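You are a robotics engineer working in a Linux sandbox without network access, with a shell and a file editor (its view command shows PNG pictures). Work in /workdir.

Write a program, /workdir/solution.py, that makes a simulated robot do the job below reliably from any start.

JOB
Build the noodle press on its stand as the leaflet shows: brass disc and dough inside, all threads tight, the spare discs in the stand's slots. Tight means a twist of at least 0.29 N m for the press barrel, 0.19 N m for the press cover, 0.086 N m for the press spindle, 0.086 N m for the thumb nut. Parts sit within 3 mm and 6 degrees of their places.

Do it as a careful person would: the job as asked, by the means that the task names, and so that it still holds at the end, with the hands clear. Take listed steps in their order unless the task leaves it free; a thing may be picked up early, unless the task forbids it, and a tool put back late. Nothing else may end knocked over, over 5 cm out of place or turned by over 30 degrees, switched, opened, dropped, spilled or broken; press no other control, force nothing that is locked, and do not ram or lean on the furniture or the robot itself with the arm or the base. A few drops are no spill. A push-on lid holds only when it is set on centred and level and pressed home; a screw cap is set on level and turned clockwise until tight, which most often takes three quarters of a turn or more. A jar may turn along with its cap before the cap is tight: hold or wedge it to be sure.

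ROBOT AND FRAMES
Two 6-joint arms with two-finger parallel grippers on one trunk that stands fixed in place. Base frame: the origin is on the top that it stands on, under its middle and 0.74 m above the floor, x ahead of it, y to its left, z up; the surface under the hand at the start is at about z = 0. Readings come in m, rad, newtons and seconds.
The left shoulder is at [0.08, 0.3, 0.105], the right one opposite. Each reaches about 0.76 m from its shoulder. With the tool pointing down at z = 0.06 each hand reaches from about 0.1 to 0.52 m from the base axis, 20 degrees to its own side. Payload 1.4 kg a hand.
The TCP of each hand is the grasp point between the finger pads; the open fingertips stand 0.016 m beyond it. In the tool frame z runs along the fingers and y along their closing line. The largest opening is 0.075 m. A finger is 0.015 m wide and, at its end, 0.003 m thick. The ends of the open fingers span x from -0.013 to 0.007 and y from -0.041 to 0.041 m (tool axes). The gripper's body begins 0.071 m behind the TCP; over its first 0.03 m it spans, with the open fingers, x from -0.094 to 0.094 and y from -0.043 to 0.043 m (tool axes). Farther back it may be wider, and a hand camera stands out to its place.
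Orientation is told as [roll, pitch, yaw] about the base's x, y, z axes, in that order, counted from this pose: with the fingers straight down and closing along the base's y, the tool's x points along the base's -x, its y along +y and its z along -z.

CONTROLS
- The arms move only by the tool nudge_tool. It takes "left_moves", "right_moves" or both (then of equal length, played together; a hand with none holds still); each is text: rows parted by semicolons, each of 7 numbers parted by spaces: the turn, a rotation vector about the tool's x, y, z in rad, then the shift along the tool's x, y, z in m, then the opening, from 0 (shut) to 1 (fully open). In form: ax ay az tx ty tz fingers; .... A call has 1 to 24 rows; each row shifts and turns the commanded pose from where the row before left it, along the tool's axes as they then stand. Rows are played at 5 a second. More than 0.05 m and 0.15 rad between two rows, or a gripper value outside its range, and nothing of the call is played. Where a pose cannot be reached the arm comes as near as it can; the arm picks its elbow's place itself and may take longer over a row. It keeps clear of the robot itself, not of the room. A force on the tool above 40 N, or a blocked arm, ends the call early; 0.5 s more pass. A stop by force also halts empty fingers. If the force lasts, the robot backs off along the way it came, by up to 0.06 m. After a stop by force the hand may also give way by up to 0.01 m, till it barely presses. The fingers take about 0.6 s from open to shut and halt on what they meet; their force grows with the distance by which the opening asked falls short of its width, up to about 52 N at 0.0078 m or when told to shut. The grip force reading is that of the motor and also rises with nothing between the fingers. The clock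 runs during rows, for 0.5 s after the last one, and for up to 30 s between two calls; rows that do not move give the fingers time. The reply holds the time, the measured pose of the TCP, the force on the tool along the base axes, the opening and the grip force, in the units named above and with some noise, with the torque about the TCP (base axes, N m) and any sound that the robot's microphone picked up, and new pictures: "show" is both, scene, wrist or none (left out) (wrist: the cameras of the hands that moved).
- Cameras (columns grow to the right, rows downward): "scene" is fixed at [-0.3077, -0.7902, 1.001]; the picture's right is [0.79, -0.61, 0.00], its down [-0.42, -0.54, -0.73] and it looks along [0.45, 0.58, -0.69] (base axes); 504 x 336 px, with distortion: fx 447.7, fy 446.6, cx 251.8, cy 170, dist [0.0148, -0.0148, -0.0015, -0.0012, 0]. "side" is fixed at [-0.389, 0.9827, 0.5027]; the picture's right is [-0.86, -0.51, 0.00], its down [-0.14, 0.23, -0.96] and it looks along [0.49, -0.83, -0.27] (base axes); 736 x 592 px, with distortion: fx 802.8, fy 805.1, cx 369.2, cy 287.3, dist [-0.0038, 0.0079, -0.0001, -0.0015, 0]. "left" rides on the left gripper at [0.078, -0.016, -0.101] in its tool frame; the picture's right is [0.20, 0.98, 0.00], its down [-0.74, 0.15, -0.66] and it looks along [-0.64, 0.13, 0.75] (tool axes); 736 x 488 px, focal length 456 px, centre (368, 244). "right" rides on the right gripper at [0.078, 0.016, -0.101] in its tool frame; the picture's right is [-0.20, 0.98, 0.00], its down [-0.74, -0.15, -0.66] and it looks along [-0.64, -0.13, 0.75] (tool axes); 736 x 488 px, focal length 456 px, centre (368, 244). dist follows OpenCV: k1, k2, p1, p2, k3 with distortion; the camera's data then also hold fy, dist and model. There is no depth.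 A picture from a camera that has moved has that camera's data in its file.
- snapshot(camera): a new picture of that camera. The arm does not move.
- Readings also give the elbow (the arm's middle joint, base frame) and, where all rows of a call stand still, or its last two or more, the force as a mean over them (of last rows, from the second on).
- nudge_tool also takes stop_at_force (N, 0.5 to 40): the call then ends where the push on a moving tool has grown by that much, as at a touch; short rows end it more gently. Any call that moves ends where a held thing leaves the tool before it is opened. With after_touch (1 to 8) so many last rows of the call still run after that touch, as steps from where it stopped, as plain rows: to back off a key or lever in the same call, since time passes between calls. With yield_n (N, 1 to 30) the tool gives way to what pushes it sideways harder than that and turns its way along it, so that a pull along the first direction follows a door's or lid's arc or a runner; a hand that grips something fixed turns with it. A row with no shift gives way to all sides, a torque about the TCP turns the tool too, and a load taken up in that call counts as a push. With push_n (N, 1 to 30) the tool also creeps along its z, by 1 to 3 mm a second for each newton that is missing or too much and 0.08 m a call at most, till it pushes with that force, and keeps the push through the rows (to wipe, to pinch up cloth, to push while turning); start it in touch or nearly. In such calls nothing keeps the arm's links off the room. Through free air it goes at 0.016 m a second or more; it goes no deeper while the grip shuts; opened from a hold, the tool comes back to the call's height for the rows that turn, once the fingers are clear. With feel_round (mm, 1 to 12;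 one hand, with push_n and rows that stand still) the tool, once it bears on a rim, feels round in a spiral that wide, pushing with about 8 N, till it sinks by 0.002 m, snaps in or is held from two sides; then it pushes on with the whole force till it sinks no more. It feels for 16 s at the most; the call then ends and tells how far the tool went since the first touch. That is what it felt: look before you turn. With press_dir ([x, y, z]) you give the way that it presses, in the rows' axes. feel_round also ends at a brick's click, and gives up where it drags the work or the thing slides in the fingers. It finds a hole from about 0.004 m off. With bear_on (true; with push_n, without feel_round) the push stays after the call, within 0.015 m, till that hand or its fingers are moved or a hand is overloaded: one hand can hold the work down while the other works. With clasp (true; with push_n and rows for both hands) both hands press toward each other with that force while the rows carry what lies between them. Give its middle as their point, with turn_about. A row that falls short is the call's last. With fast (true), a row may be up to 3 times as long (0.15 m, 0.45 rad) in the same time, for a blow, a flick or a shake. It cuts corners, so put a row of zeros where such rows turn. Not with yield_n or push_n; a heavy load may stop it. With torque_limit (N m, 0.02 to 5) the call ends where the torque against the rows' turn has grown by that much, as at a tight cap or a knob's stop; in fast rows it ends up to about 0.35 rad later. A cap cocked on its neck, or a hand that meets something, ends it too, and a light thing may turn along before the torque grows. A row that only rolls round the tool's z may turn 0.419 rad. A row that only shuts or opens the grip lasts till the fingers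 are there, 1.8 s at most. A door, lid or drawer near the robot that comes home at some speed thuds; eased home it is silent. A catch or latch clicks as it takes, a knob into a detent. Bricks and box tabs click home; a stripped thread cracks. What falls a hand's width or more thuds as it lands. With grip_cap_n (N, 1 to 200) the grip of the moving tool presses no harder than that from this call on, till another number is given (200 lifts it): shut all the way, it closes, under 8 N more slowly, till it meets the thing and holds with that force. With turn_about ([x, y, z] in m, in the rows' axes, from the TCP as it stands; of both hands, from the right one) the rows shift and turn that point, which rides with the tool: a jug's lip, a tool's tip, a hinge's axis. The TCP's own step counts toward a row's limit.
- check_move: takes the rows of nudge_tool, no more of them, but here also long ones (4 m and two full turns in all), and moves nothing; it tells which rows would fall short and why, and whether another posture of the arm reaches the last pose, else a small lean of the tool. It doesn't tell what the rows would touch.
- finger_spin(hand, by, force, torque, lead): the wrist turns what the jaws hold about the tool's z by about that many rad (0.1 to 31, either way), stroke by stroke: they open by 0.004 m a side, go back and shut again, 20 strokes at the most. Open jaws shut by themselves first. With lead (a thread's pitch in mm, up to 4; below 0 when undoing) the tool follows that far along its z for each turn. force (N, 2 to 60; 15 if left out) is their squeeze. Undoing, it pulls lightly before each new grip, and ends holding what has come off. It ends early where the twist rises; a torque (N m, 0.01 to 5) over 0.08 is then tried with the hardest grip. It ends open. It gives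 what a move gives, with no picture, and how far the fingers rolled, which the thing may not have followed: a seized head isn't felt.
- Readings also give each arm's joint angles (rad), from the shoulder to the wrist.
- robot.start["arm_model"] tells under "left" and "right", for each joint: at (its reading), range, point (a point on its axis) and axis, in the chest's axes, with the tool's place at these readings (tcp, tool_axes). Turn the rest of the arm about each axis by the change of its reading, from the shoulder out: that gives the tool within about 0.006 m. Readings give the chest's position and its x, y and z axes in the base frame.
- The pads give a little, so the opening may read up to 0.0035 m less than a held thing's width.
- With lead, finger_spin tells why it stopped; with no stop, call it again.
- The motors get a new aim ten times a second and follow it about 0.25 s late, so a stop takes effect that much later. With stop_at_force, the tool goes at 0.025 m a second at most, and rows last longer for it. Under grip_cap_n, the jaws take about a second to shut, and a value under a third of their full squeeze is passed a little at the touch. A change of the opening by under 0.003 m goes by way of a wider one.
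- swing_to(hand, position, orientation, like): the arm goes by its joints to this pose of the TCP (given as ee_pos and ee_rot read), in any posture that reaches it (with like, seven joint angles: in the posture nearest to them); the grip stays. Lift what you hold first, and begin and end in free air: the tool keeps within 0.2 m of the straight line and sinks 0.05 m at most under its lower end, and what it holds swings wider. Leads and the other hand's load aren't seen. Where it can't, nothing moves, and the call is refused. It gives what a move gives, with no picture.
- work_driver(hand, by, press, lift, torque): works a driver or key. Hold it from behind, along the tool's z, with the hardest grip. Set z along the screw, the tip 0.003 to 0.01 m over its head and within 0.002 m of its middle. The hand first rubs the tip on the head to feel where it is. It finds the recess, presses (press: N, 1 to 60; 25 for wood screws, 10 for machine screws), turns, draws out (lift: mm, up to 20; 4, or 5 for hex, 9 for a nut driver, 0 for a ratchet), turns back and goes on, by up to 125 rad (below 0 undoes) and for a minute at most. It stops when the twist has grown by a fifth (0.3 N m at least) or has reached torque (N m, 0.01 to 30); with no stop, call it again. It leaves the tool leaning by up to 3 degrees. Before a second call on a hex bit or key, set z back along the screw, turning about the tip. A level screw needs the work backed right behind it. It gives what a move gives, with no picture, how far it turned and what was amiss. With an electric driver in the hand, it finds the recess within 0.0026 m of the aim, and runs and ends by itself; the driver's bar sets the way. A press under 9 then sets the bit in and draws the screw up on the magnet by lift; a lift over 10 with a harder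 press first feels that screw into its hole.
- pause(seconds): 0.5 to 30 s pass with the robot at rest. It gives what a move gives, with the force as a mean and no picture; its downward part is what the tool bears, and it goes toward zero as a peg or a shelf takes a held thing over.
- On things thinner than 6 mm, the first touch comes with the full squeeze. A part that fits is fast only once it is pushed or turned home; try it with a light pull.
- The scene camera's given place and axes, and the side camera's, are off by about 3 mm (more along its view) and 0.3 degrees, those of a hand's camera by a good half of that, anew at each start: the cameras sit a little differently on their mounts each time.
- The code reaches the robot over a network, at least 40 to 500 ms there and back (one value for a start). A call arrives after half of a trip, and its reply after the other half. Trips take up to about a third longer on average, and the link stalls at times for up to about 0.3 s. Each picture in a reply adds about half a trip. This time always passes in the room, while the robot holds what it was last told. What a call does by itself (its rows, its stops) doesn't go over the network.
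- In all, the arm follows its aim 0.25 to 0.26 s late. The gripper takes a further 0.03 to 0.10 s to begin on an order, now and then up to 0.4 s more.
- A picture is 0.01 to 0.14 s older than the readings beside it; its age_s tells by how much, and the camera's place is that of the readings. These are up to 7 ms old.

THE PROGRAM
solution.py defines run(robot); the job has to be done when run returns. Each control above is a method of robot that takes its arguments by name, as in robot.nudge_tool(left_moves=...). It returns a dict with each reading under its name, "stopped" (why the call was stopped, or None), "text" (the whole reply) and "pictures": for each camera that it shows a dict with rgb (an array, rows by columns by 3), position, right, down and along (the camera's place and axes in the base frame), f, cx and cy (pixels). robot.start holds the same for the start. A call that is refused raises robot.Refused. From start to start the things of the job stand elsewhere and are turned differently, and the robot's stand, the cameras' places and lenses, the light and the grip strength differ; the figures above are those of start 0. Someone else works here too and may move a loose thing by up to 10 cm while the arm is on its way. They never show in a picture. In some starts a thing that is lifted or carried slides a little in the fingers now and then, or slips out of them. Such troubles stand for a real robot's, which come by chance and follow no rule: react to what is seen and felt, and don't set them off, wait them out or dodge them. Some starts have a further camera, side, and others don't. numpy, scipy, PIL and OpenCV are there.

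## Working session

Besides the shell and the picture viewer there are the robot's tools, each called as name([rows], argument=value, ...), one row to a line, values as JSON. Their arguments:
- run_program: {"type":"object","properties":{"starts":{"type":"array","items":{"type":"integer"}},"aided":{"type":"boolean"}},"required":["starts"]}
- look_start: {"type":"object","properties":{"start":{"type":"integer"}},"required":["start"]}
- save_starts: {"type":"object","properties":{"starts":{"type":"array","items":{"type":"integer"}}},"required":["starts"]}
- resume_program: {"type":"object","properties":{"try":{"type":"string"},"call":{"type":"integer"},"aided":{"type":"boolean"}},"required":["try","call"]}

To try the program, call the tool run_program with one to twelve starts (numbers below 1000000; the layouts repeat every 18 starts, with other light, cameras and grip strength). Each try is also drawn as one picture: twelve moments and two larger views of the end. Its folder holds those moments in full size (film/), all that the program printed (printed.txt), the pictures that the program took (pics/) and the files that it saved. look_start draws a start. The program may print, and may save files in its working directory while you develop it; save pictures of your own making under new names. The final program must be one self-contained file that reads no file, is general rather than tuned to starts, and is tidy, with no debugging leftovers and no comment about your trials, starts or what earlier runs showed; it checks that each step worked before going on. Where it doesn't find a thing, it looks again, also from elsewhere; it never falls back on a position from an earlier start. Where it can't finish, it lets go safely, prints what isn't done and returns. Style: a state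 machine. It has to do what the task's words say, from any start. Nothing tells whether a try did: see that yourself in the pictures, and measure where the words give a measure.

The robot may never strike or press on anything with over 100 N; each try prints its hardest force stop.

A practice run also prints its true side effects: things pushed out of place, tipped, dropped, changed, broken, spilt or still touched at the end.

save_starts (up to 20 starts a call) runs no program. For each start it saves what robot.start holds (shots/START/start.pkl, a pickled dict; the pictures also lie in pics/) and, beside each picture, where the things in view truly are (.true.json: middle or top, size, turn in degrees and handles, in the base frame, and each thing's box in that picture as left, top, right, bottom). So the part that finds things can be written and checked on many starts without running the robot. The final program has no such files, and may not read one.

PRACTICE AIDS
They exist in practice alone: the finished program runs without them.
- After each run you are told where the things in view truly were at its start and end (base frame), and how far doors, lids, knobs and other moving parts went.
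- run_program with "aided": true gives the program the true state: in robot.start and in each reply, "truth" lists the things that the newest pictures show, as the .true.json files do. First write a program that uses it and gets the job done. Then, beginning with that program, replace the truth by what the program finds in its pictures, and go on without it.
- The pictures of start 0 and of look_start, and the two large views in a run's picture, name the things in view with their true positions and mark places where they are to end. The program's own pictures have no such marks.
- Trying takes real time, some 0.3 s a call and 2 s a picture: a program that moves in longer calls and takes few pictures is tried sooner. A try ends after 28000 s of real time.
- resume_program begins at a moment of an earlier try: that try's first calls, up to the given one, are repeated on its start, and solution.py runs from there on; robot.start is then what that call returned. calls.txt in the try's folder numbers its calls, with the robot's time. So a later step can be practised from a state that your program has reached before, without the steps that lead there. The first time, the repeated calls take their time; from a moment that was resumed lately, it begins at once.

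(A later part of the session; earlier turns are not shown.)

```bash
cd /workdir; cat src/70_job.py src/90_run.py
```

```text
# ---------------------------------------------------------------------------------------------
# The state machine. Each state is a method that returns the next one.
# ---------------------------------------------------------------------------------------------

MOST_SETBACKS, MOST_STATES = 8, 70  # for one step of the leaflet
MOST_RUBS = 10
AHEAD = [(-30, -15, 0, 15, 30)]
BOTH_SIDES = [(-50, -40, -30, -20), (20, 30, 40, 50)]


class Job:
    def __init__(self, robot):
        self.robot = robot
        self.arms = [Worker(robot, hand) for hand in SIDE]
        self.arms[0].other, self.arms[1].other = self.arms[::-1]
        self.room = self.eyes = self.step = self.planner = None
        self.arm = self.grip = self.target = self.stance = self.sweep = None
        self.placed = False  # whether the step's part has been let go at its place
        self.setbacks = self.states = self.turns = self.stalls = 0

    def run(self, state):
        while state:
            self.states += 1
            if self.setbacks > MOST_SETBACKS or self.states > MOST_STATES:
                state = self.finish
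            mark(self, state)
            try:
                state = state()
            except (Setback, self.robot.Refused) as setback:
                print("Setback in %s: %s" % (state.__name__, setback))
                dbg("SETBACK", setback)
                self.setbacks += 1
                state = self.recover

    def wake(self):
        """Raises the hands, and finds their cameras' mounts and the board."""
        start = self.robot.start["pictures"]
        for arm in self.arms:
            arm.lift(0.015)
            arm.move(arm.polar(0.25, 5 * self.setbacks, 0.2, 25), step_mm=20)
            arm.regain_command()
            arm.find_mount([start[arm.hand], arm.picture()])
        fixed = [name for name in start if name not in SIDE]
        board, rate = find_board([View(self.robot.snapshot(camera=name)["pictures"][name])
                                  for name in fixed])
        dbg("board", board[:2, 3], rate)
        if rate < 0.1:
            raise Setback("the board isn't in sight")
        self.room = self.arms[0].room = self.arms[1].room = Room(board)
        self.eyes = Eyes(self.room, self.arms)
        return self.choose_step

    def choose_step(self):
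        self.step = next((step for step in STEPS if step.name not in self.room.mounted), None)
        self.setbacks, self.states, self.placed = 0, 0, False
        return self.find if self.step else self.finish

    def find(self):
        if self.step.name == HANDLE:
            self.eyes.see_square(self.arm)
        if self.step.name in self.room.lost:
            self.eyes.seek_lost()
        if self.step.name in self.room.lost:
            raise Setback("the %s isn't in sight" % self.step.name)
        return self.pick

    def pick(self):
        room, name, kind = self.room, self.step.name, self.step.kind
        self.planner, self.placed = Planner(room, self.arms, self.step), False
        self.arm, self.grip, tool = self.planner.grasp()
        arm = self.arm
        arm.opening, arm.grip_cap = self.grip.opening, kind.squeeze
        arm.travel(stand_off(room.places[name] @ tool))
        self.eyes.refit(name, self.eyes.look(arm), 2.5, 1.5)
        arm.move(shifted(room.places[name] @ tool, 10 * MM * Z))
        self.eyes.refit(name, self.eyes.look(arm), 1.5, 1)
        arm.creep(room.places[name] @ tool)
        arm.shut(kind.squeeze)
        dbg("width", arm.width / MM, arm.reply[arm.hand + "_grasp_force"])
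        if not self.grip.fits(arm.width):
            room.lose(name)
            raise Setback("the fingers missed the %s" % name)
        helds = inv(arm.tool) @ room.places.pop(name) @ kind.symmetries
        arm.load = name
        arm.held = self.grip.centred(helds[np.trace(helds @ self.grip.tool, 0, 1, 2).argmax()])
        arm.lift(0.045 if name == SPINDLE else 0.03)
        if self.eyes.see_load(arm, self.eyes.look(arm)) < 0.25 and name in SPARES:
            self.lose_load()
            raise Setback("the %s isn't between the fingers" % name)
        return self.carry

    def carry(self):
        direct, self.target = self.planner.delivery(self.arm, self.grip)
        if not direct:
            return self.regrip
        self.arm.travel(shifted(self.target, (self.step.depth + 0.02) * Z) @ inv(self.arm.held))
        return self.aim

    def regrip(self):
        """Puts the part on the ground, to be taken anew."""
        self.set_down(self.target)
        self.eyes.refit(self.step.name, self.eyes.look(self.arm), 2.5, 2)
        return self.pick

    def aim(self):
        """Holds the part over its place, and sees from three sides how far it is off."""
        arm, step, room = self.arm, self.step, self.room
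        self.eyes.see_load(arm, self.eyes.look(arm))
        goal = self.target @ inv(arm.held)
        arm.move(shifted(goal, (step.depth + 8 * MM) * Z), step_mm=4)
        turns = np.outer([0, -0.8, -1.6] if step.thread else [0], Z)
        views = self.watch(turn_about(step.entry(room), turns) @ goal, BOTH_SIDES)
        on_stand = inv(room.stand) @ self.target
        self.eyes.track_stand(views)
        views.append(self.eyes.look(arm))
        self.eyes.see_load(arm, views[-1])
        guess = arm.tool @ arm.held
        keep("aim", views, guess)
        seen, _ = self.eyes.sight(step, step.kind.pinched, guess, spread(1.6, 0.3), views)
        self.target = guess @ inv(seen) @ room.stand @ on_stand
        return self.insert

    def insert(self):
        """Lowers the part into its place. Where it lands on the rim, it is rubbed in lightly."""
        arm, step = self.arm, self.step
        goal = self.target @ inv(arm.held)
        for tolerance in np.arange(0.7, 1.5, 0.1) * MM:
            arm.move(shifted(goal, (step.depth + 11 * MM) * Z), step_mm=5)
            arm.creep(shifted(goal, max(step.depth + MM, 0) * Z))
            tell(step.name, step.parent)
            if step.depth > 0 or norm((arm.tool @ arm.held - self.target)[:2, 3]) < tolerance:
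                break
        rubs = 0
        while step.depth > 0 and arm.lower(goal) > step.tolerance:
            if rubs == MOST_RUBS:
                raise Setback("the %s doesn't go in" % step.name)
            goal, rubs = arm.rub(goal, self.target[:3, 3], rubs), rubs + 1
            tell(step.name, step.parent)
        tell(step.name, step.parent)
        self.target = goal @ arm.held
        if step.thread:
            return self.start_thread
        self.let_go()
        return self.check

    def start_thread(self):
        """Gives the part its first turn before the fingers let it go."""
        arm, centre = self.arm, self.target[:3, 3]
        turns = np.arange(1, 10) * 10 * DEG
        clear = arm.dislike(turn_about(centre, np.outer(-turns, Z)) @ arm.tool) < 6
        angle = 10 * DEG * np.cumprod(clear).sum()
        arm.send(arm.commands(arm.arc(arm.aimed, centre, angle)), torque_limit=0.2)
        dbg("first turn", angle / DEG, (arm.tool @ arm.held - self.target)[:3, 3] / MM, arm.torque)
        tell(self.step.name)
        self.let_go()
        self.turns = 0
        return self.take_stance

    def take_stance(self):
        """Brings the hand that can turn the part best to the start of its stroke."""
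        self.gauge()
        arm, self.stance, self.sweep = self.planner.stroke()
        if arm is not self.arm:
            self.arm.park()
        self.arm, self.stalls, start = arm, 0, self.stroke_pose(0)
        above = arm.calibration.tool(arm.raised(arm.solve(start), 0.035, 0.05))
        turns = np.outer(np.linspace(0, -self.sweep, 6), Z)
        self.watch([above, *turn_about(self.step.entry(self.room), turns) @ start], AHEAD)
        arm.opening = self.grip.opening
        arm.travel(above)
        self.eyes.look(arm)
        return self.screw

    def screw(self):
        """Runs the thread in by a few strokes."""
        arm, step, thread = self.arm, self.step, self.step.thread
        centre = step.entry(self.room)
        arm.move(self.stroke_pose(0))
        self.eyes.look(arm)
        for last in (False, False, True):
            self.grip_part(thread.squeeze)
            snug = arm.send(arm.commands(arm.arc(self.stroke_pose(0), centre, self.sweep, 1.5 * MM)),
                            torque_limit=min(0.1, thread.torque / 4))
            turned = -twist_between(self.stroke_pose(0), arm.aimed)[5]
            self.turns += turned / (2 * np.pi)
            self.stalls = self.stalls + 1 if snug else 0
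            dbg("stroke", self.turns, snug, turned / DEG, "T", arm.torque, "w", arm.width / MM)
            tell(step.name, "press stand")
            arm.release(self.grip.opening)
            self.room.put(step.name, shifted(self.room.places[step.name],
                                             -thread.lead * turned / (2 * np.pi) * Z))
            height = self.gauge() if snug or last else None
            back = arm.arc(self.stroke_pose(turned), centre, -turned, step=0.28)
            arm.send(arm.commands(back), fast=True)
            if snug:
                break
        if self.stalls >= 3 or self.overdue or (snug and height < step.seat + 2 * MM):
            return self.tighten
        return self.screw

    def tighten(self):
        """Twists the part by small steps with a firm grip, bearing down to hold the stand."""
        arm, thread, centre = self.arm, self.step.thread, self.step.entry(self.room)
        start = 0.3 * self.sweep
        arm.follow(arm.arc(self.stroke_pose(0), centre, start))
        self.grip_part(45)
        for count in range(1, 21):
            turned = start + count * thread.notch * DEG
            arm.send(arm.commands([arm.solve(self.stroke_pose(turned))], press=thread.press))
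            dbg("twist", count * thread.notch, arm.torque, arm.reply[arm.hand + "_wrist_force"], -twist_between(self.stroke_pose(start), arm.tool)[5] / DEG)
            tell(self.step.name, "press stand", RING, SPINDLE, COVER)
            tight = arm.torque > thread.torque
            if tight:
                break
        arm.release(self.grip.opening)
        if not tight and not self.overdue:
            arm.follow(arm.arc(self.stroke_pose(turned), centre, -turned))
            return self.screw
        arm.lift(0.035)
        return self.check if tight else self.start_over

    def start_over(self):
        """A part turns on without getting tight, so it is set on anew; the barrel the other way up."""
        self.placed = False
        if self.step.name == BARREL:
            self.room.put(BARREL, self.room.places[BARREL] @ self.step.kind.over)
        raise Setback("the %s doesn't take its thread" % self.step.name)

    def check(self):
        """Looks whether the part sits in its place."""
        room, step, arm = self.room, self.step, self.arm
        if step.name in (DOUGH, PISTON):
            arm.opening = FULL_OPENING
            arm.view_from(step.entry(room), (0.17, 0.19, 0.22), range(35, 75, 5), (-15, 0, 15), 40)
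        views = [self.eyes.look(arm), self.eyes.look(arm.other)]
        seat = self.seat(step.seat)
        keep("check", views, seat)
        if not self.eyes.seated(step, views, seat):
            raise Setback("the %s doesn't sit in its place" % step.name)
        room.put(step.name, seat)
        room.mounted.append(step.name)
        return self.choose_step

    def tamp(self):
        """Rubs a part that has caught on the rim down with the shut fingertips."""
        arm, step = self.arm, self.step
        tool = pose(step.entry(self.room), (self.target @ inv(arm.held))[:3, :3]) @ pose(-0.015 * Z)
        arm.shut(10)
        arm.travel(shifted(tool, (2 * step.kind.middle[2] + 0.01) * Z))
        arm.lower(shifted(tool, -0.011 * Z))
        arm.lift(0.045)
        arm.release(FULL_OPENING)
        return self.check

    def take_back(self):
        """Sees what has become of a part that didn't come to sit in its place."""
        room, step = self.room, self.step
        views = [self.eyes.look(arm) for arm in self.arms]
        place, merit = max((self.eyes.locate(step, shifted(self.target, rise * MM * Z), views)
                            for rise in (0, 7, 14, 21)), key=lambda found: found[1])
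        if merit > 0.27 and step.name not in INNER:
            room.put(step.name, place)
        else:
            room.lose(step.name)
        return self.find

    def recover(self):
        """Gets the hands clear after a setback and takes up the step again."""
        arm = self.arm
        if not arm:
            return self.find if self.room else self.wake
        if arm.load and arm.emptied:
            self.lose_load()
        if not arm.load:
            arm.release(max(arm.opening, arm.width + 12 * MM))
        if arm.gaps(arm.aim, loaded=True).min() < 10 * MM:
            arm.lift(0.04)
        if not self.placed:
            with suppress(Setback):
                arm.other.park()
            return self.carry if arm.load else self.find
        if self.step.thread:
            return self.take_stance
        return self.tamp if self.step.name in INNER and self.setbacks % 3 else self.take_back

    def finish(self):
        if self.arm and self.arm.load:
            with suppress(Setback, self.robot.Refused):
                self.arm.lift(0.04)
                self.set_down(self.planner.relay(self.arm, self.grip)[1])
        for arm in self.arms if self.room else []:
            with suppress(Setback, self.robot.Refused):
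                if not arm.load:
                    arm.release(max(arm.opening, arm.width + 12 * MM))
                arm.park()
        missing = [step.name for step in STEPS if not self.room or step.name not in self.room.mounted]
        print("Not done: " + ", ".join(missing) if missing else "The press is built.")

    # What the states share

    @property
    def overdue(self):
        return self.turns > (self.step.let_go - self.step.seat) / self.step.thread.lead + 1.5

    def watch(self, tools, sides):
        """Pictures of the step's place from the other hand, which keeps clear of these poses."""
        arm, point = self.arm, self.step.entry(self.room)
        arm.other.opening = FULL_OPENING
        postures = [arm.aim, *arm.calibration.angles(np.array(tools))]
        views = [self.eyes.look(arm.other) for yaws in sides
                 if arm.other.view_from(point, (0.25, 0.28, 0.32, 0.37), (15, 25, 35, 45), yaws,
                                        beside=postures)]
        if not views:
            arm.other.park()
        return views

    def set_down(self, place):
        arm = self.arm
        arm.travel(stand_off(place @ inv(arm.held)))
        self.eyes.see_load(arm, self.eyes.look(arm))
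        goal = place @ inv(arm.held)
        arm.move(shifted(goal, 12 * MM * Z))
        arm.creep(shifted(goal, 6 * MM * Z))
        arm.lower(goal)
        self.room.put(arm.load, self.room.levelled(self.step.kind, place))
        arm.release(self.grip.opening)
        arm.move(shifted(goal, 12 * MM * Z), stand_off(goal))

    def seat(self, height):
        """The part's pose at this height, turned the way it was brought."""
        seats = self.step.targets(self.room, height)
        return seats[np.abs(seats[:, :3, 0] @ self.target[:3, 0]).argmax()]

    def let_go(self):
        self.room.put(self.step.name, self.seat(self.step.let_go))
        self.placed = True
        self.arm.release(self.arm.width + 10 * MM)
        self.arm.lift(0.035)

    def lose_load(self):
        """Takes note that the fingers are empty. The part may have gone into its place."""
        step, arm = self.step, self.arm
        place, arm.load = arm.tool @ arm.held, None
        self.placed = norm(place[:3, 3] - step.entry(self.room)) < 0.035
        self.room.put(step.name, self.seat(step.let_go) if self.placed else place)
        if not self.placed:
            self.room.lose(step.name)

    def grip_part(self, squeeze):
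        self.arm.shut(squeeze)
        if not self.grip.fits(self.arm.width):
            raise Setback("the fingers missed the %s" % self.step.name)

    def stroke_pose(self, turned):
        return pose(self.room.places[self.step.name][:3, 3]) @ about(Z, -turned) @ self.stance

    def gauge(self):
        """Measures how high a threaded part stands on its parent."""
        room, step = self.room, self.step
        views = [self.eyes.look(self.arm), self.eyes.look(self.arm.other)]
        base = step.base(room)
        keep("gauge", views, base)
        place, merit = self.eyes.locate(step, room.places[step.name], views)
        if merit < 0.12:
            self.placed = False
            room.lose(step.name)
            raise Setback("the %s isn't on its thread" % step.name)
        height = (place - base)[2, 3]
        dbg("gauge", height / MM, merit)
        room.put(step.name, shifted(base, max(height, step.seat) * Z))
        return height


def run(robot):
    job = Job(robot)
    job.run(job.wake)
```

```bash
cd /workdir; cat src/68_plan.py src/65_eyes.py
```

```text
# ---------------------------------------------------------------------------------------------
# The leaflet's steps, and the choice of grips for them
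# ---------------------------------------------------------------------------------------------

class Thread(NamedTuple):
    """A thread's lead and the squeeze in N that runs it in. It is tightened in steps of notch
    degrees, bearing down with press newtons, until the torque reads so many N m."""
    lead: float
    squeeze: float
    notch: float
    press: float
    torque: float


class Step:
    """A part goes onto its parent, or onto the stand.

    Heights in mm over the parent's foot: where the part ends, where it starts to go in, and where
    the fingers let it go.
    """

    def __init__(self, name, parent, seat, mouth, let_go=None, thread=None):
        self.name, self.parent, self.thread, self.kind = name, parent, thread, KINDS[name]
        self.seat, self.mouth = seat * MM, mouth * MM
        self.let_go = self.seat if let_go is None else let_go * MM
        self.depth = self.mouth - self.let_go
        self.tolerance = 0.28 * self.depth + MM

    def base(self, room):
        """The part's pose at height zero."""
        if self.name in SPARES:
            return room.stand @ pose(SLOT_Y[self.name] * MM * Y) @ ON_EDGE
        return room.places[self.parent] if self.parent else room.stand

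    def bearer(self, room):
        return room.thing(self.parent) if self.parent else (STAND, room.stand)

    def entry(self, room):
        return self.base(room)[:3, 3] + self.mouth * Z

    def targets(self, room, height):
        """The part's poses at this height. The handle mustn't bar the way to the slots."""
        base = shifted(self.base(room), height * Z)
        if self.name != HANDLE:
            return base[None]
        places = base @ about(Z, np.array([0, np.pi / 2]))
        bearings = heading((inv(room.stand) @ places)[:, :3, 0])
        return places[np.abs(wrap(bearings - 66 * DEG, np.pi)) > 28 * DEG]


STEPS = [
    Step(RING, None, 0, 6.4),
    Step(BRASS, RING, 3.5, 17.5, let_go=19.5),
    Step(BARREL, RING, 5.3, 16, let_go=10.3, thread=Thread(2 * MM, 14, 2, 8, 0.58)),
    Step(DOUGH, BARREL, 0, 85, let_go=57),
    Step(PISTON, BARREL, 56, 85, let_go=66),
    Step(COVER, BARREL, 73, 85, let_go=78, thread=Thread(2 * MM, 12, 2, 6, 0.45)),
    Step(SPINDLE, COVER, 4.5, 25.7, let_go=22, thread=Thread(4 * MM, 18, 0.8, 2, 0.27)),
    Step(HANDLE, SPINDLE, 83, 103),
    Step(NUT, SPINDLE, 93, 103, let_go=98, thread=Thread(1 * MM, 18, 0.8, 2, 0.27)),
    *[Step(name, None, 23, 34) for name in SPARES]]

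RELAY_COST = 2.5  # what it is worth to save setting a part down and taking it anew


def stand_off(tools):
    return shifted(tools @ pose(-0.035 * Z), 0.015 * Z)


class Planner:
    """Finds the cheapest way to bring a step's part to its place: by one grip or, with the part
    set down in between, by several. Costs are arrays by arm, grip and the part's symmetry."""

    def __init__(self, room, arms, step):
        self.room, self.arms, self.step, self.kind = room, arms, step, step.kind
        self.grip_costs = np.array([grip.cost for grip in self.kind.grips])
        self.onward = self.table(self.giving).min(-1)
        self.relays, self.relay_costs = [], []

    def table(self, cost):
        return np.array([[cost(arm, tools, grip)
                          for tools, grip in zip(self.kind.tools, self.kind.grips)]
                         for arm in self.arms])

    def dislike(self, arm, tools, opening):
        return arm.dislike(tools, opening, [self.step.name], [arm.other.solve(arm.other.parked)])

    def giving(self, arm, tools, grip):
        step, opening = self.step, grip.width + 6 * MM
        low, high = (step.targets(self.room, height)[:, None] @ tools
                     for height in (step.let_go + 2 * MM, step.mouth + 0.02))
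        sight_line = unit((step.entry(self.room) - shoulder(arm.other.hand)) * [1, 1, 0])
        return (self.dislike(arm, low, opening) + 0.5 * self.dislike(arm, high, opening)
                + 5 * np.maximum(low[..., :3, 2] @ sight_line - 0.3, 0)).reshape(-1)

    def taking(self, place, arm, tools, grip):
        return (self.dislike(arm, place @ tools, grip.opening)
                + 0.5 * self.dislike(arm, stand_off(place @ tools), grip.opening))

    def free_spots(self, rounds):
        """Clear and level places to set a part down: near each arm, farther out, and between."""
        spots = np.array([tile + shift for tile in GROUND for shift in grid(0.03, 0.02)])
        heights = self.room.ground(spots[:, None] + grid(0.035, 0.035))
        spots = spots + heights[:, 4:5] * Z
        clearance = np.min([shape.distance(apply(inv(place), spots + 0.045 * Z))
                            for shape, place in self.room.obstacles([self.step.name])[1:-1]
                            + [(FIXTURES, self.room.board)]], 0)
        worth = (np.minimum(clearance, 0.08) - 10 * np.ptp(heights, 1)
                 - np.maximum(np.abs(spots[:, 1]) - 0.42, 0) - np.maximum(0.13 - spots[:, 0], 0))
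        left, right = (norm((spots - shoulder(hand))[:, :2], axis=1) for hand in SIDE)
        between, chosen = np.maximum(np.maximum(left, right) - 0.37, 0), []
        for astray in [left - 0.27, right - 0.27, left - 0.37, right - 0.37] + [between] * rounds:
            chosen.append(spots[(worth - 0.5 * np.abs(astray)).argmax()] * [1, 1, 0])
            worth -= 2 * np.maximum(0.05 - norm((spots - chosen[-1])[:, :2], axis=1), 0)
        return np.array(chosen)

    def plan_relays(self, overturned):
        if len(self.relays):
            return
        lying = 90 + np.arctan2(1.25 * MM, self.kind.middle[2]) / DEG
        attitudes = tipped([0], 1) + (tipped([lying], 8) if overturned else [])
        if len(self.kind.symmetries) < 24:
            attitudes += list(about(Z, np.arange(20, 180, 20) * DEG))
        spots = self.free_spots(1 if overturned else 6)
        places = np.vstack([self.room.resting(self.kind, attitude, spots) for attitude in attitudes])
        footing = self.room.ground(apply(places, 1.2 * self.kind.corners))
        self.relays = places[np.ptp(footing, 1) == 0]
        taking = self.table(partial(self.taking, self.relays[:, None])).min(-1)
        for _ in range(2):
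            rest = (self.grip_costs + self.onward)[..., None]
            self.relay_costs = RELAY_COST + (taking + rest).min((0, 1))
            self.onward = np.minimum(self.onward, (taking + self.relay_costs).min(-1))

    def overturned(self, place):
        return (place @ self.kind.symmetries)[:, 2, 2].max() < 0.5

    def grasp(self):
        """The arm, the grip and the tool's pose in the part's frame to take the part with."""
        place = self.room.places[self.step.name]
        taking = self.table(partial(self.taking, place)) + self.grip_costs[:, None]
        for _ in range(40):
            direct = (taking + self.onward[..., None]).min()
            if not direct < taking.min() + self.onward.min() + RELAY_COST:
                self.plan_relays(self.overturned(place))
            total = taking + np.minimum(self.onward, 99)[..., None]
            if total.min() == np.inf:
                break
            best = np.unravel_index(total.argmin(), total.shape)
            arm, grip, tool = self.arms[best[0]], self.kind.grips[best[1]], self.kind.tools[best[1:]]
            inward = shifted(place @ tool, 6 * MM * unit((shoulder(arm.hand) - place[:3, 3]) * [1, 1, 0]))
            corners = arm.calibration.angles(np.array([stand_off(inward), inward]))
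            dbg("grasp", arm.hand, "grip", best[1], "pitch", tilt(place @ tool @ about(X, np.pi)) / DEG, "total", total.min(), "take", taking[best], "min", taking.min(), self.onward.min(), "relays", len(self.relays))
            arm.other.park()
            if not arm.guarded(arm.paced([arm.aim, arm.solve(arm.parked), *corners])):
                return arm, grip, tool
            taking[best] = np.inf
        self.room.lose(self.step.name)
        raise Setback("no hand can take the %s" % self.step.name)

    def relay(self, arm, grip):
        """The cost and the pose of the best place to set the held part down."""
        self.plan_relays(self.overturned(arm.tool @ arm.held))
        tools = self.kind.symmetries @ inv(arm.held)
        costs = (self.taking(shifted(self.relays[:, None], 3 * MM * Z), arm, tools, grip)
                 + np.minimum(self.relay_costs, 99)[:, None])
        relay, turn = np.unravel_index(costs.argmin(), costs.shape)
        return costs.min(), self.relays[relay] @ self.kind.symmetries[turn]

    def delivery(self, arm, grip):
        """Whether the held part can go straight to its place, and its pose there or at a relay."""
        tools = self.kind.symmetries @ inv(arm.held)
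        targets = self.step.targets(self.room, self.step.let_go)[:, None] @ self.kind.symmetries
        costs = self.giving(arm, tools, grip)
        if not costs.min() < self.onward.min() + RELAY_COST:
            cost, relay = self.relay(arm, grip)
            dbg("delivery", costs.min(), "relayed", cost)
            if cost < costs.min():
                return False, relay
        if costs.min() == np.inf:
            raise Setback("no place to bring the %s to" % self.step.name)
        if self.step.thread:
            turned = [self.giving(arm, about(Z, -angle * DEG) @ tools, grip) for angle in (30, 60, 90)]
            costs = costs + np.minimum(turned, 4).sum(0)
        return True, targets.reshape(-1, 4, 4)[costs.argmin()]

    def stroke(self):
        """The arm, the tool's pose in the part's frame and the angle of a stroke that turns it."""
        step, choices = self.step, []
        ends = pose([self.room.places[step.name][:3, 3] + 8 * MM * Z,
                     step.base(self.room)[:3, 3] + step.seat * Z])
        for arm in self.arms:
            for grip in self.kind.grips:
                tools = about(Z, np.arange(0, -360, -10) * DEG) @ grip.tool
                worst = costs = self.dislike(arm, ends[:, None] @ tools, grip.opening).max(0)
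                for tens in range(1, 17):
                    worst = np.maximum(worst, np.roll(costs, -tens))
                    choices.append((grip.cost + worst.min() + 20 / tens, arm, tools[worst.argmin()],
                                    tens * 10 * DEG))
        cost, *choice = min(choices, key=lambda choice: choice[0])
        dbg("stroke", cost, choice[0].hand, "pitch", np.arccos(-choice[1][2, 2]) / DEG, choice[2] / DEG)
        if cost == np.inf:
            raise Setback("no hand can turn the %s" % step.name)
        return choice
# Reach, bearing, height, pitch and yaw of the poses from which each hand sees all of its side.
SURVEY = [(0.22, -35, 0.165, 0, 0), (0.2, -60, 0.165, 0, 0), (0.33, -45, 0.17, 25, 0),
          (0.33, -65, 0.15, 5, 60), (0.36, -70, 0.16, 10, 0), (0.22, -30, 0.165, 0, -50),
          (0.16, -15, 0.16, 0, 0), (0.22, 20, 0.165, 0, -50), (0.22, 45, 0.165, 0, -100),
          (0.35, -10, 0.17, 15, -60), (0.3, 0, 0.155, 0, 0), (0.22, -5, 0.165, 0, 50)]
GROUND = [tile for tile in grid(0.56, TILE) + [0.04, 0.04, 0]
          if tile[0] > 0 and abs(tile[1]) < 0.55
          and min(norm((tile - shoulder(hand))[:2]) for hand in SIDE) < 0.53]
SURELY, LIKELY = 0.38, 0.27  # how well the pictures have to show a part that is sought


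class Eyes:
    """What both hands' cameras tell about the room, the hands themselves and their loads."""

    def __init__(self, room, arms):
        self.room, self.arms = room, arms

    def loads(self):
        return [(KINDS[arm.load].pinched, arm.tool @ arm.held) for arm in self.arms if arm.load]

    def besides(self, things):
        """All else, which may hide these things."""
        return self.loads() + [other for other in self.room.things()
                               if not any(other[1] is place for _, place in things)]

    def aligned(self, view, things, doubt, pivot):
        """The view with its camera placed by these things, and the doubt that remains."""
        fit = trace([view], Group(things), np.eye(4), doubt, pivot, self.besides(things))
        dbg("  aligned", fit.score, fit.count, twist_between(np.eye(4), fit.place, pivot) / U)
        view = copy(view)
        view.camera = inv(fit.place) @ view.camera
        return view, inv(fit.information + inv(doubt))

    def from_parent(self, view, step):
        entry = step.entry(self.room)
        view, doubt = self.aligned(view, self.room.press([step.name]), spread(2, 0.25), entry)
        return self.aligned(view, [step.bearer(self.room)], doubt + spread([1, 1, 0.3], 0.05), entry)

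    def look(self, arm):
        """Takes a picture, and learns from the board and the press where the hand truly is."""
        view, things = arm.look(), [(BOARD, self.room.board)] + self.room.press()
        doubt, pivot = arm.calibration.doubt(arm.angles, arm.lean), arm.tool[:3, 3]
        others, landmarks, view.blockers = self.besides(things), Group(things), [arm.other.body()]
        if np.sqrt(np.trace(doubt[3:, 3:])) > 0.7 * DEG:
            fit = search([view], landmarks, np.eye(4), 0.6 * doubt, pivot, others, 6, 6000)
        else:
            fit = trace([view], landmarks, np.eye(4), 2 * doubt, pivot, others)
        dbg("cal", arm.hand, fit.score, fit.count, twist_between(arm.tool, inv(fit.place) @ arm.tool) / U)
        if fit.score > 0.36 and fit.count > 60:
            arm.calibration.learn(arm.angles, arm.lean, inv(fit.place) @ arm.tool, fit.information)
        view.camera = arm.tool @ arm.mount
        return view

    def survey(self):
        """Pictures of all the ground in reach."""
        views = []
        for arm in self.arms:
            arm.other.park()
            arm.opening, taken = 0, []
            for where in SURVEY:
                if arm.travel_to_best([arm.polar(*where)], [0]):
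                    taken.append((self.look(arm), arm.angles, arm.lean))
            for view, angles, lean in taken:
                view.camera = arm.calibration.tool(angles, lean) @ arm.mount
                views.append(view)
        leaflet, rate = find_leaflet(views, self.room.board)
        dbg("leaflet", rate, (inv(self.room.board) @ leaflet)[:3, 3])
        if rate > 0.15:
            self.room.leaflets = [leaflet]
        return views

    def look_around(self, spot, distances=(0.27, 0.3, 0.33), floor=0.11):
        """Pictures of a spot from three sides."""
        arm = min(self.arms, key=lambda arm: norm(spot - shoulder(arm.hand)))
        arm.other.park()
        arm.opening = 0
        return [self.look(arm) for yaws in ((-80, -60, -40), (-15, 0, 15), (40, 60, 80))
                if arm.view_from(spot, distances, (-8, 0, 8, 16, 25), yaws, slant=27, floor=floor)]

    def find(self, name, views, near=None):
        """Seeks a part in these pictures. Tells how well they show it, and its pose."""
        tiles = GROUND if near is None else near + grid(1.5 * TILE, TILE)
        known = [(FIXTURES, self.room.board)] + self.room.things([name])[1:]
        rate, place = sighting([view.without(known) for view in views], self.room, name, tiles)
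        dbg("find", name, rate, place is not None and (apply(place, KINDS[name].middle) / MM, tilt(place) / DEG))
        return rate, place

    def seek(self, name, views):
        """Finds a part in pictures of all the ground, with a closer look if they leave a doubt."""
        rate, place = self.find(name, views)
        if place is not None and rate < SURELY:
            rate, place = self.find(name, self.look_around(place[:3, 3]) + views)
        if rate > LIKELY:
            self.room.put(name, place)

    def seek_lost(self):
        """Looks for each lost part where it last was, and then everywhere."""
        for name, last in list(self.room.lost.items()):
            if last is not None:
                spot = apply(last, KINDS[name].middle) * [1, 1, 0]
                rate, place = self.find(name, self.look_around(spot), spot)
                if rate > SURELY:
                    self.room.put(name, place)
        views = self.survey() if self.room.lost else []
        for name in list(self.room.lost):
            self.seek(name, views)

    def refit(self, name, view, shift_mm, turn_deg):
        """Measures a part anew from near by; it counts as lost if it isn't there."""
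        room, place, middle = self.room, self.room.places[name], self.room.middle(name)
        firm = 0.2 if norm(lean_of(place)) < 2 * DEG else 1
        doubt = spread(shift_mm * np.array([1, 1, firm]), turn_deg * np.array([firm, firm, 1]))
        fit = search([view], KINDS[name].shape, place, doubt, middle, room.things([name]))
        dbg("refit", name, fit.score, fit.count, twist_between(place, fit.place, middle) / U)
        show("refit", [view], [(KINDS[name].shape, fit.place)])
        if fit.count > 30 and fit.score < 0.3:
            room.lose(name)
            raise Setback("the %s isn't where it was" % name)
        if other_way_up([view], name, fit.place, room.things([name])) > 0.035:
            room.put(name, room.lowered(KINDS[name], fit.place @ KINDS[name].over))
            raise Setback("the %s lies the other way up" % name)
        room.put(name, fit.place)

    def see_load(self, arm, view):
        """Sees whether a part has slid between the fingers, and tells how well it shows."""
        shape, guess, pad = KINDS[arm.load].pinched, arm.tool @ arm.held, apply(arm.tool, PAD)
        still = Fit([view], shape, guess, spread(0.7, 0.25), (5, 3, 2), self.room.things(), pad)
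        slid = search([view], shape, guess, spread([2, 0.2, 2], [0.2, 3, 0.2], arm.tool), pad,
                      self.room.things())
        fit = slid if slid.merit > still.merit + 0.08 else still
        dbg("in hand", fit.score, fit.count, twist_between(arm.held, inv(arm.tool) @ fit.place, PAD) / U, "gain", slid.merit - still.merit, "width", arm.width / MM)
        show("held", [view], [(shape, fit.place)])
        arm.held = inv(arm.tool) @ fit.place
        return fit.score

    def track_stand(self, views):
        """Sees whether the stand has slid on the board."""
        room, centre, board = self.room, self.room.stand[:3, 3], [(BOARD, self.room.board)]
        slide, others = spread([3, 3, 0.5], [0.15, 0.15, 1.5]), self.besides(board)
        views = [self.aligned(view, room.press(), slide, centre)[0] for view in views]
        still = Fit(views, Group(board), np.eye(4), spread(0.3, 0.15), (4, 2), others, centre)
        slid = search(views, Group(board), np.eye(4), slide, centre, others)
        move = twist_between(slid.place, np.eye(4), centre) * [1, 1, 0, 0, 0, 1]
        dbg("stand", still.merit, slid.merit, slid.count, move / U, "was", (inv(room.board) @ room.stand)[:2, 3] / MM)
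        tell("press stand")
        if slid.merit > max(still.merit + 0.1, 0.3):
            room.move_stand(twisted(np.eye(4), move, centre))

    def sight(self, step, shape, guess, doubt, views):
        """Where these pictures show a part on or over the press, each measured from the part's
        parent, and how well they show it."""
        room, mouth = self.room, step.entry(self.room)
        fits, twists, weights, trusts = [], [], [], []
        for view in views:
            view, camera = self.from_parent(view, step)
            fit = search([view], shape, guess, doubt + camera, mouth, room.things([step.name]))
            twist, depth = twist_between(guess, fit.place, mouth), np.r_[mouth - view.eye, 0, 0, 0]
            fits.append(fit)
            twists.append(twist)
            weights.append(inv(camera + inv(fit.information + inv(3 * doubt)) + spread(0.3, 0.7)
                               + np.outer(depth, depth) * 0.02 ** 2))
            trusts.append(np.clip(fit.score - 0.27 - twist @ inv(doubt + camera) @ twist / 300,
                                  0.001, 0.15))
            dbg("  sight", fit.score, fit.count, twist / U, trusts[-1])
            show("sight", [view], [(shape, fit.place), step.bearer(room)])
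        weights = [weight * trust / max(trusts) for weight, trust in zip(weights, trusts)]
        twist = np.linalg.solve(inv(4 * doubt) + sum(weights), sum(map(np.dot, weights, twists)))
        dbg("sighted", twist / U)
        return (twisted(guess, twist, mouth),
                np.average([fit.merit for fit in fits], 0, [fit.count + 1 for fit in fits]))

    def locate(self, step, guess, views):
        """The same for a part that has been let go. A thread keeps it on its parent's axis."""
        if not step.thread:
            return self.sight(step, step.kind.shape, guess, spread([1.2, 1.2, 2], 0.8), views)
        views = [self.from_parent(view, step)[0] for view in views]
        fits = [Fit(views, step.kind.shape, guess, spread([0.3, 0.3, 3], 0.03), (4, 2),
                    self.room.things([step.name]), start=shifted(guess, rise * MM * Z))
                for rise in range(-6, 7, 2)]
        fit = max(fits, key=lambda fit: fit.merit)
        return fit.place, fit.merit

    def seated(self, step, views, seat):
        """Whether a part sits in its place."""
        if step.name in INNER:
            return self.inside(step, [self.from_parent(view, step)[0] for view in views], seat)
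        place, merit = self.locate(step, seat, views)
        miss = twist_between(seat, place, apply(seat, step.kind.middle))
        dbg("seated", merit, miss / U)
        return merit > 0.24 and norm(miss[:3]) < 3.5 * MM and norm(miss[3:]) < 6 * DEG

    def inside(self, step, views, seat):
        """Whether the brass disc shows its holes, the dough hides them, or the piston lies on the
        dough, with nothing sticking out of the barrel."""
        room, shape, others = self.room, step.kind.shape, self.room.things([step.name])
        brass = seat if step.name == BRASS else room.places[BRASS]
        holes = holes_in_place(views[0], apply(brass, 2 * MM * Z))
        if step.name == BRASS:
            return holes >= 27
        rises = np.linspace(10 * MM - 2 * step.kind.middle[2], 0, 5) + step.mouth - step.seat
        sunk, *proud = (Fit(views, shape, place, spread(1.5, 1.5), (6, 4, 2), others).merit
                        for place in shifted(seat, np.outer([0, *rises], Z)))
        barrel = Fit(views, *step.bearer(room), spread(0.5, 0.3), (3, 2),
                     room.things([step.name, BARREL]))
        dbg("proud", np.array(proud), "sunk", sunk, "barrel", barrel.merit)
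        shown = holes < 20 if step.name == DOUGH else sunk > 0.2
        return shown and max(proud) < 0.42 and barrel.merit > 0.25

    def square_views(self, arm, top):
        return [self.look(arm) for yaws in ((-45, -35, -25), (-10, 0, 10), (25, 35, 45))
                if arm.view_from(top, (0.12, 0.14, 0.17, 0.2), (20, 27, 35, 45), yaws, slant=21)]

    def see_square(self, arm):
        """Measures which way the spindle's square points."""
        place = self.room.places[SPINDLE]
        top = apply(place, SQUARE.high * Z)
        rest = [(Shape(*(prism for prism in KINDS[SPINDLE].shape.prisms if prism is not SQUARE)),
                 place)]
        views = [self.aligned(view, rest, spread(2, 0.2), top)[0]
                 for view in self.square_views(arm, top)]
        keep("square", views, place)
        fits = [Fit(views, Shape(SQUARE), turned, spread(0.1, [0.01, 0.01, 1.5]), (2,), rest, top)
                for turned in place @ about(Z, np.arange(0, 90, 3) * DEG)]
        fit = max(fits, key=lambda fit: fit.merit)
        dbg("square", wrap(heading(fit.place[:3, 0]), np.pi / 2) / DEG, fit.merit, (100 * np.array([f.merit for f in fits])).astype(int))
        show("square", views, [(Shape(SQUARE), fit.place)] + rest, 0.02)
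        tell(SPINDLE)
        if fit.merit < 0.15:
            raise Setback("the spindle's square isn't in sight")
        self.room.put(SPINDLE, pose(place[:3, 3]) @ about(Z, heading(fit.place[:3, 0])))
```

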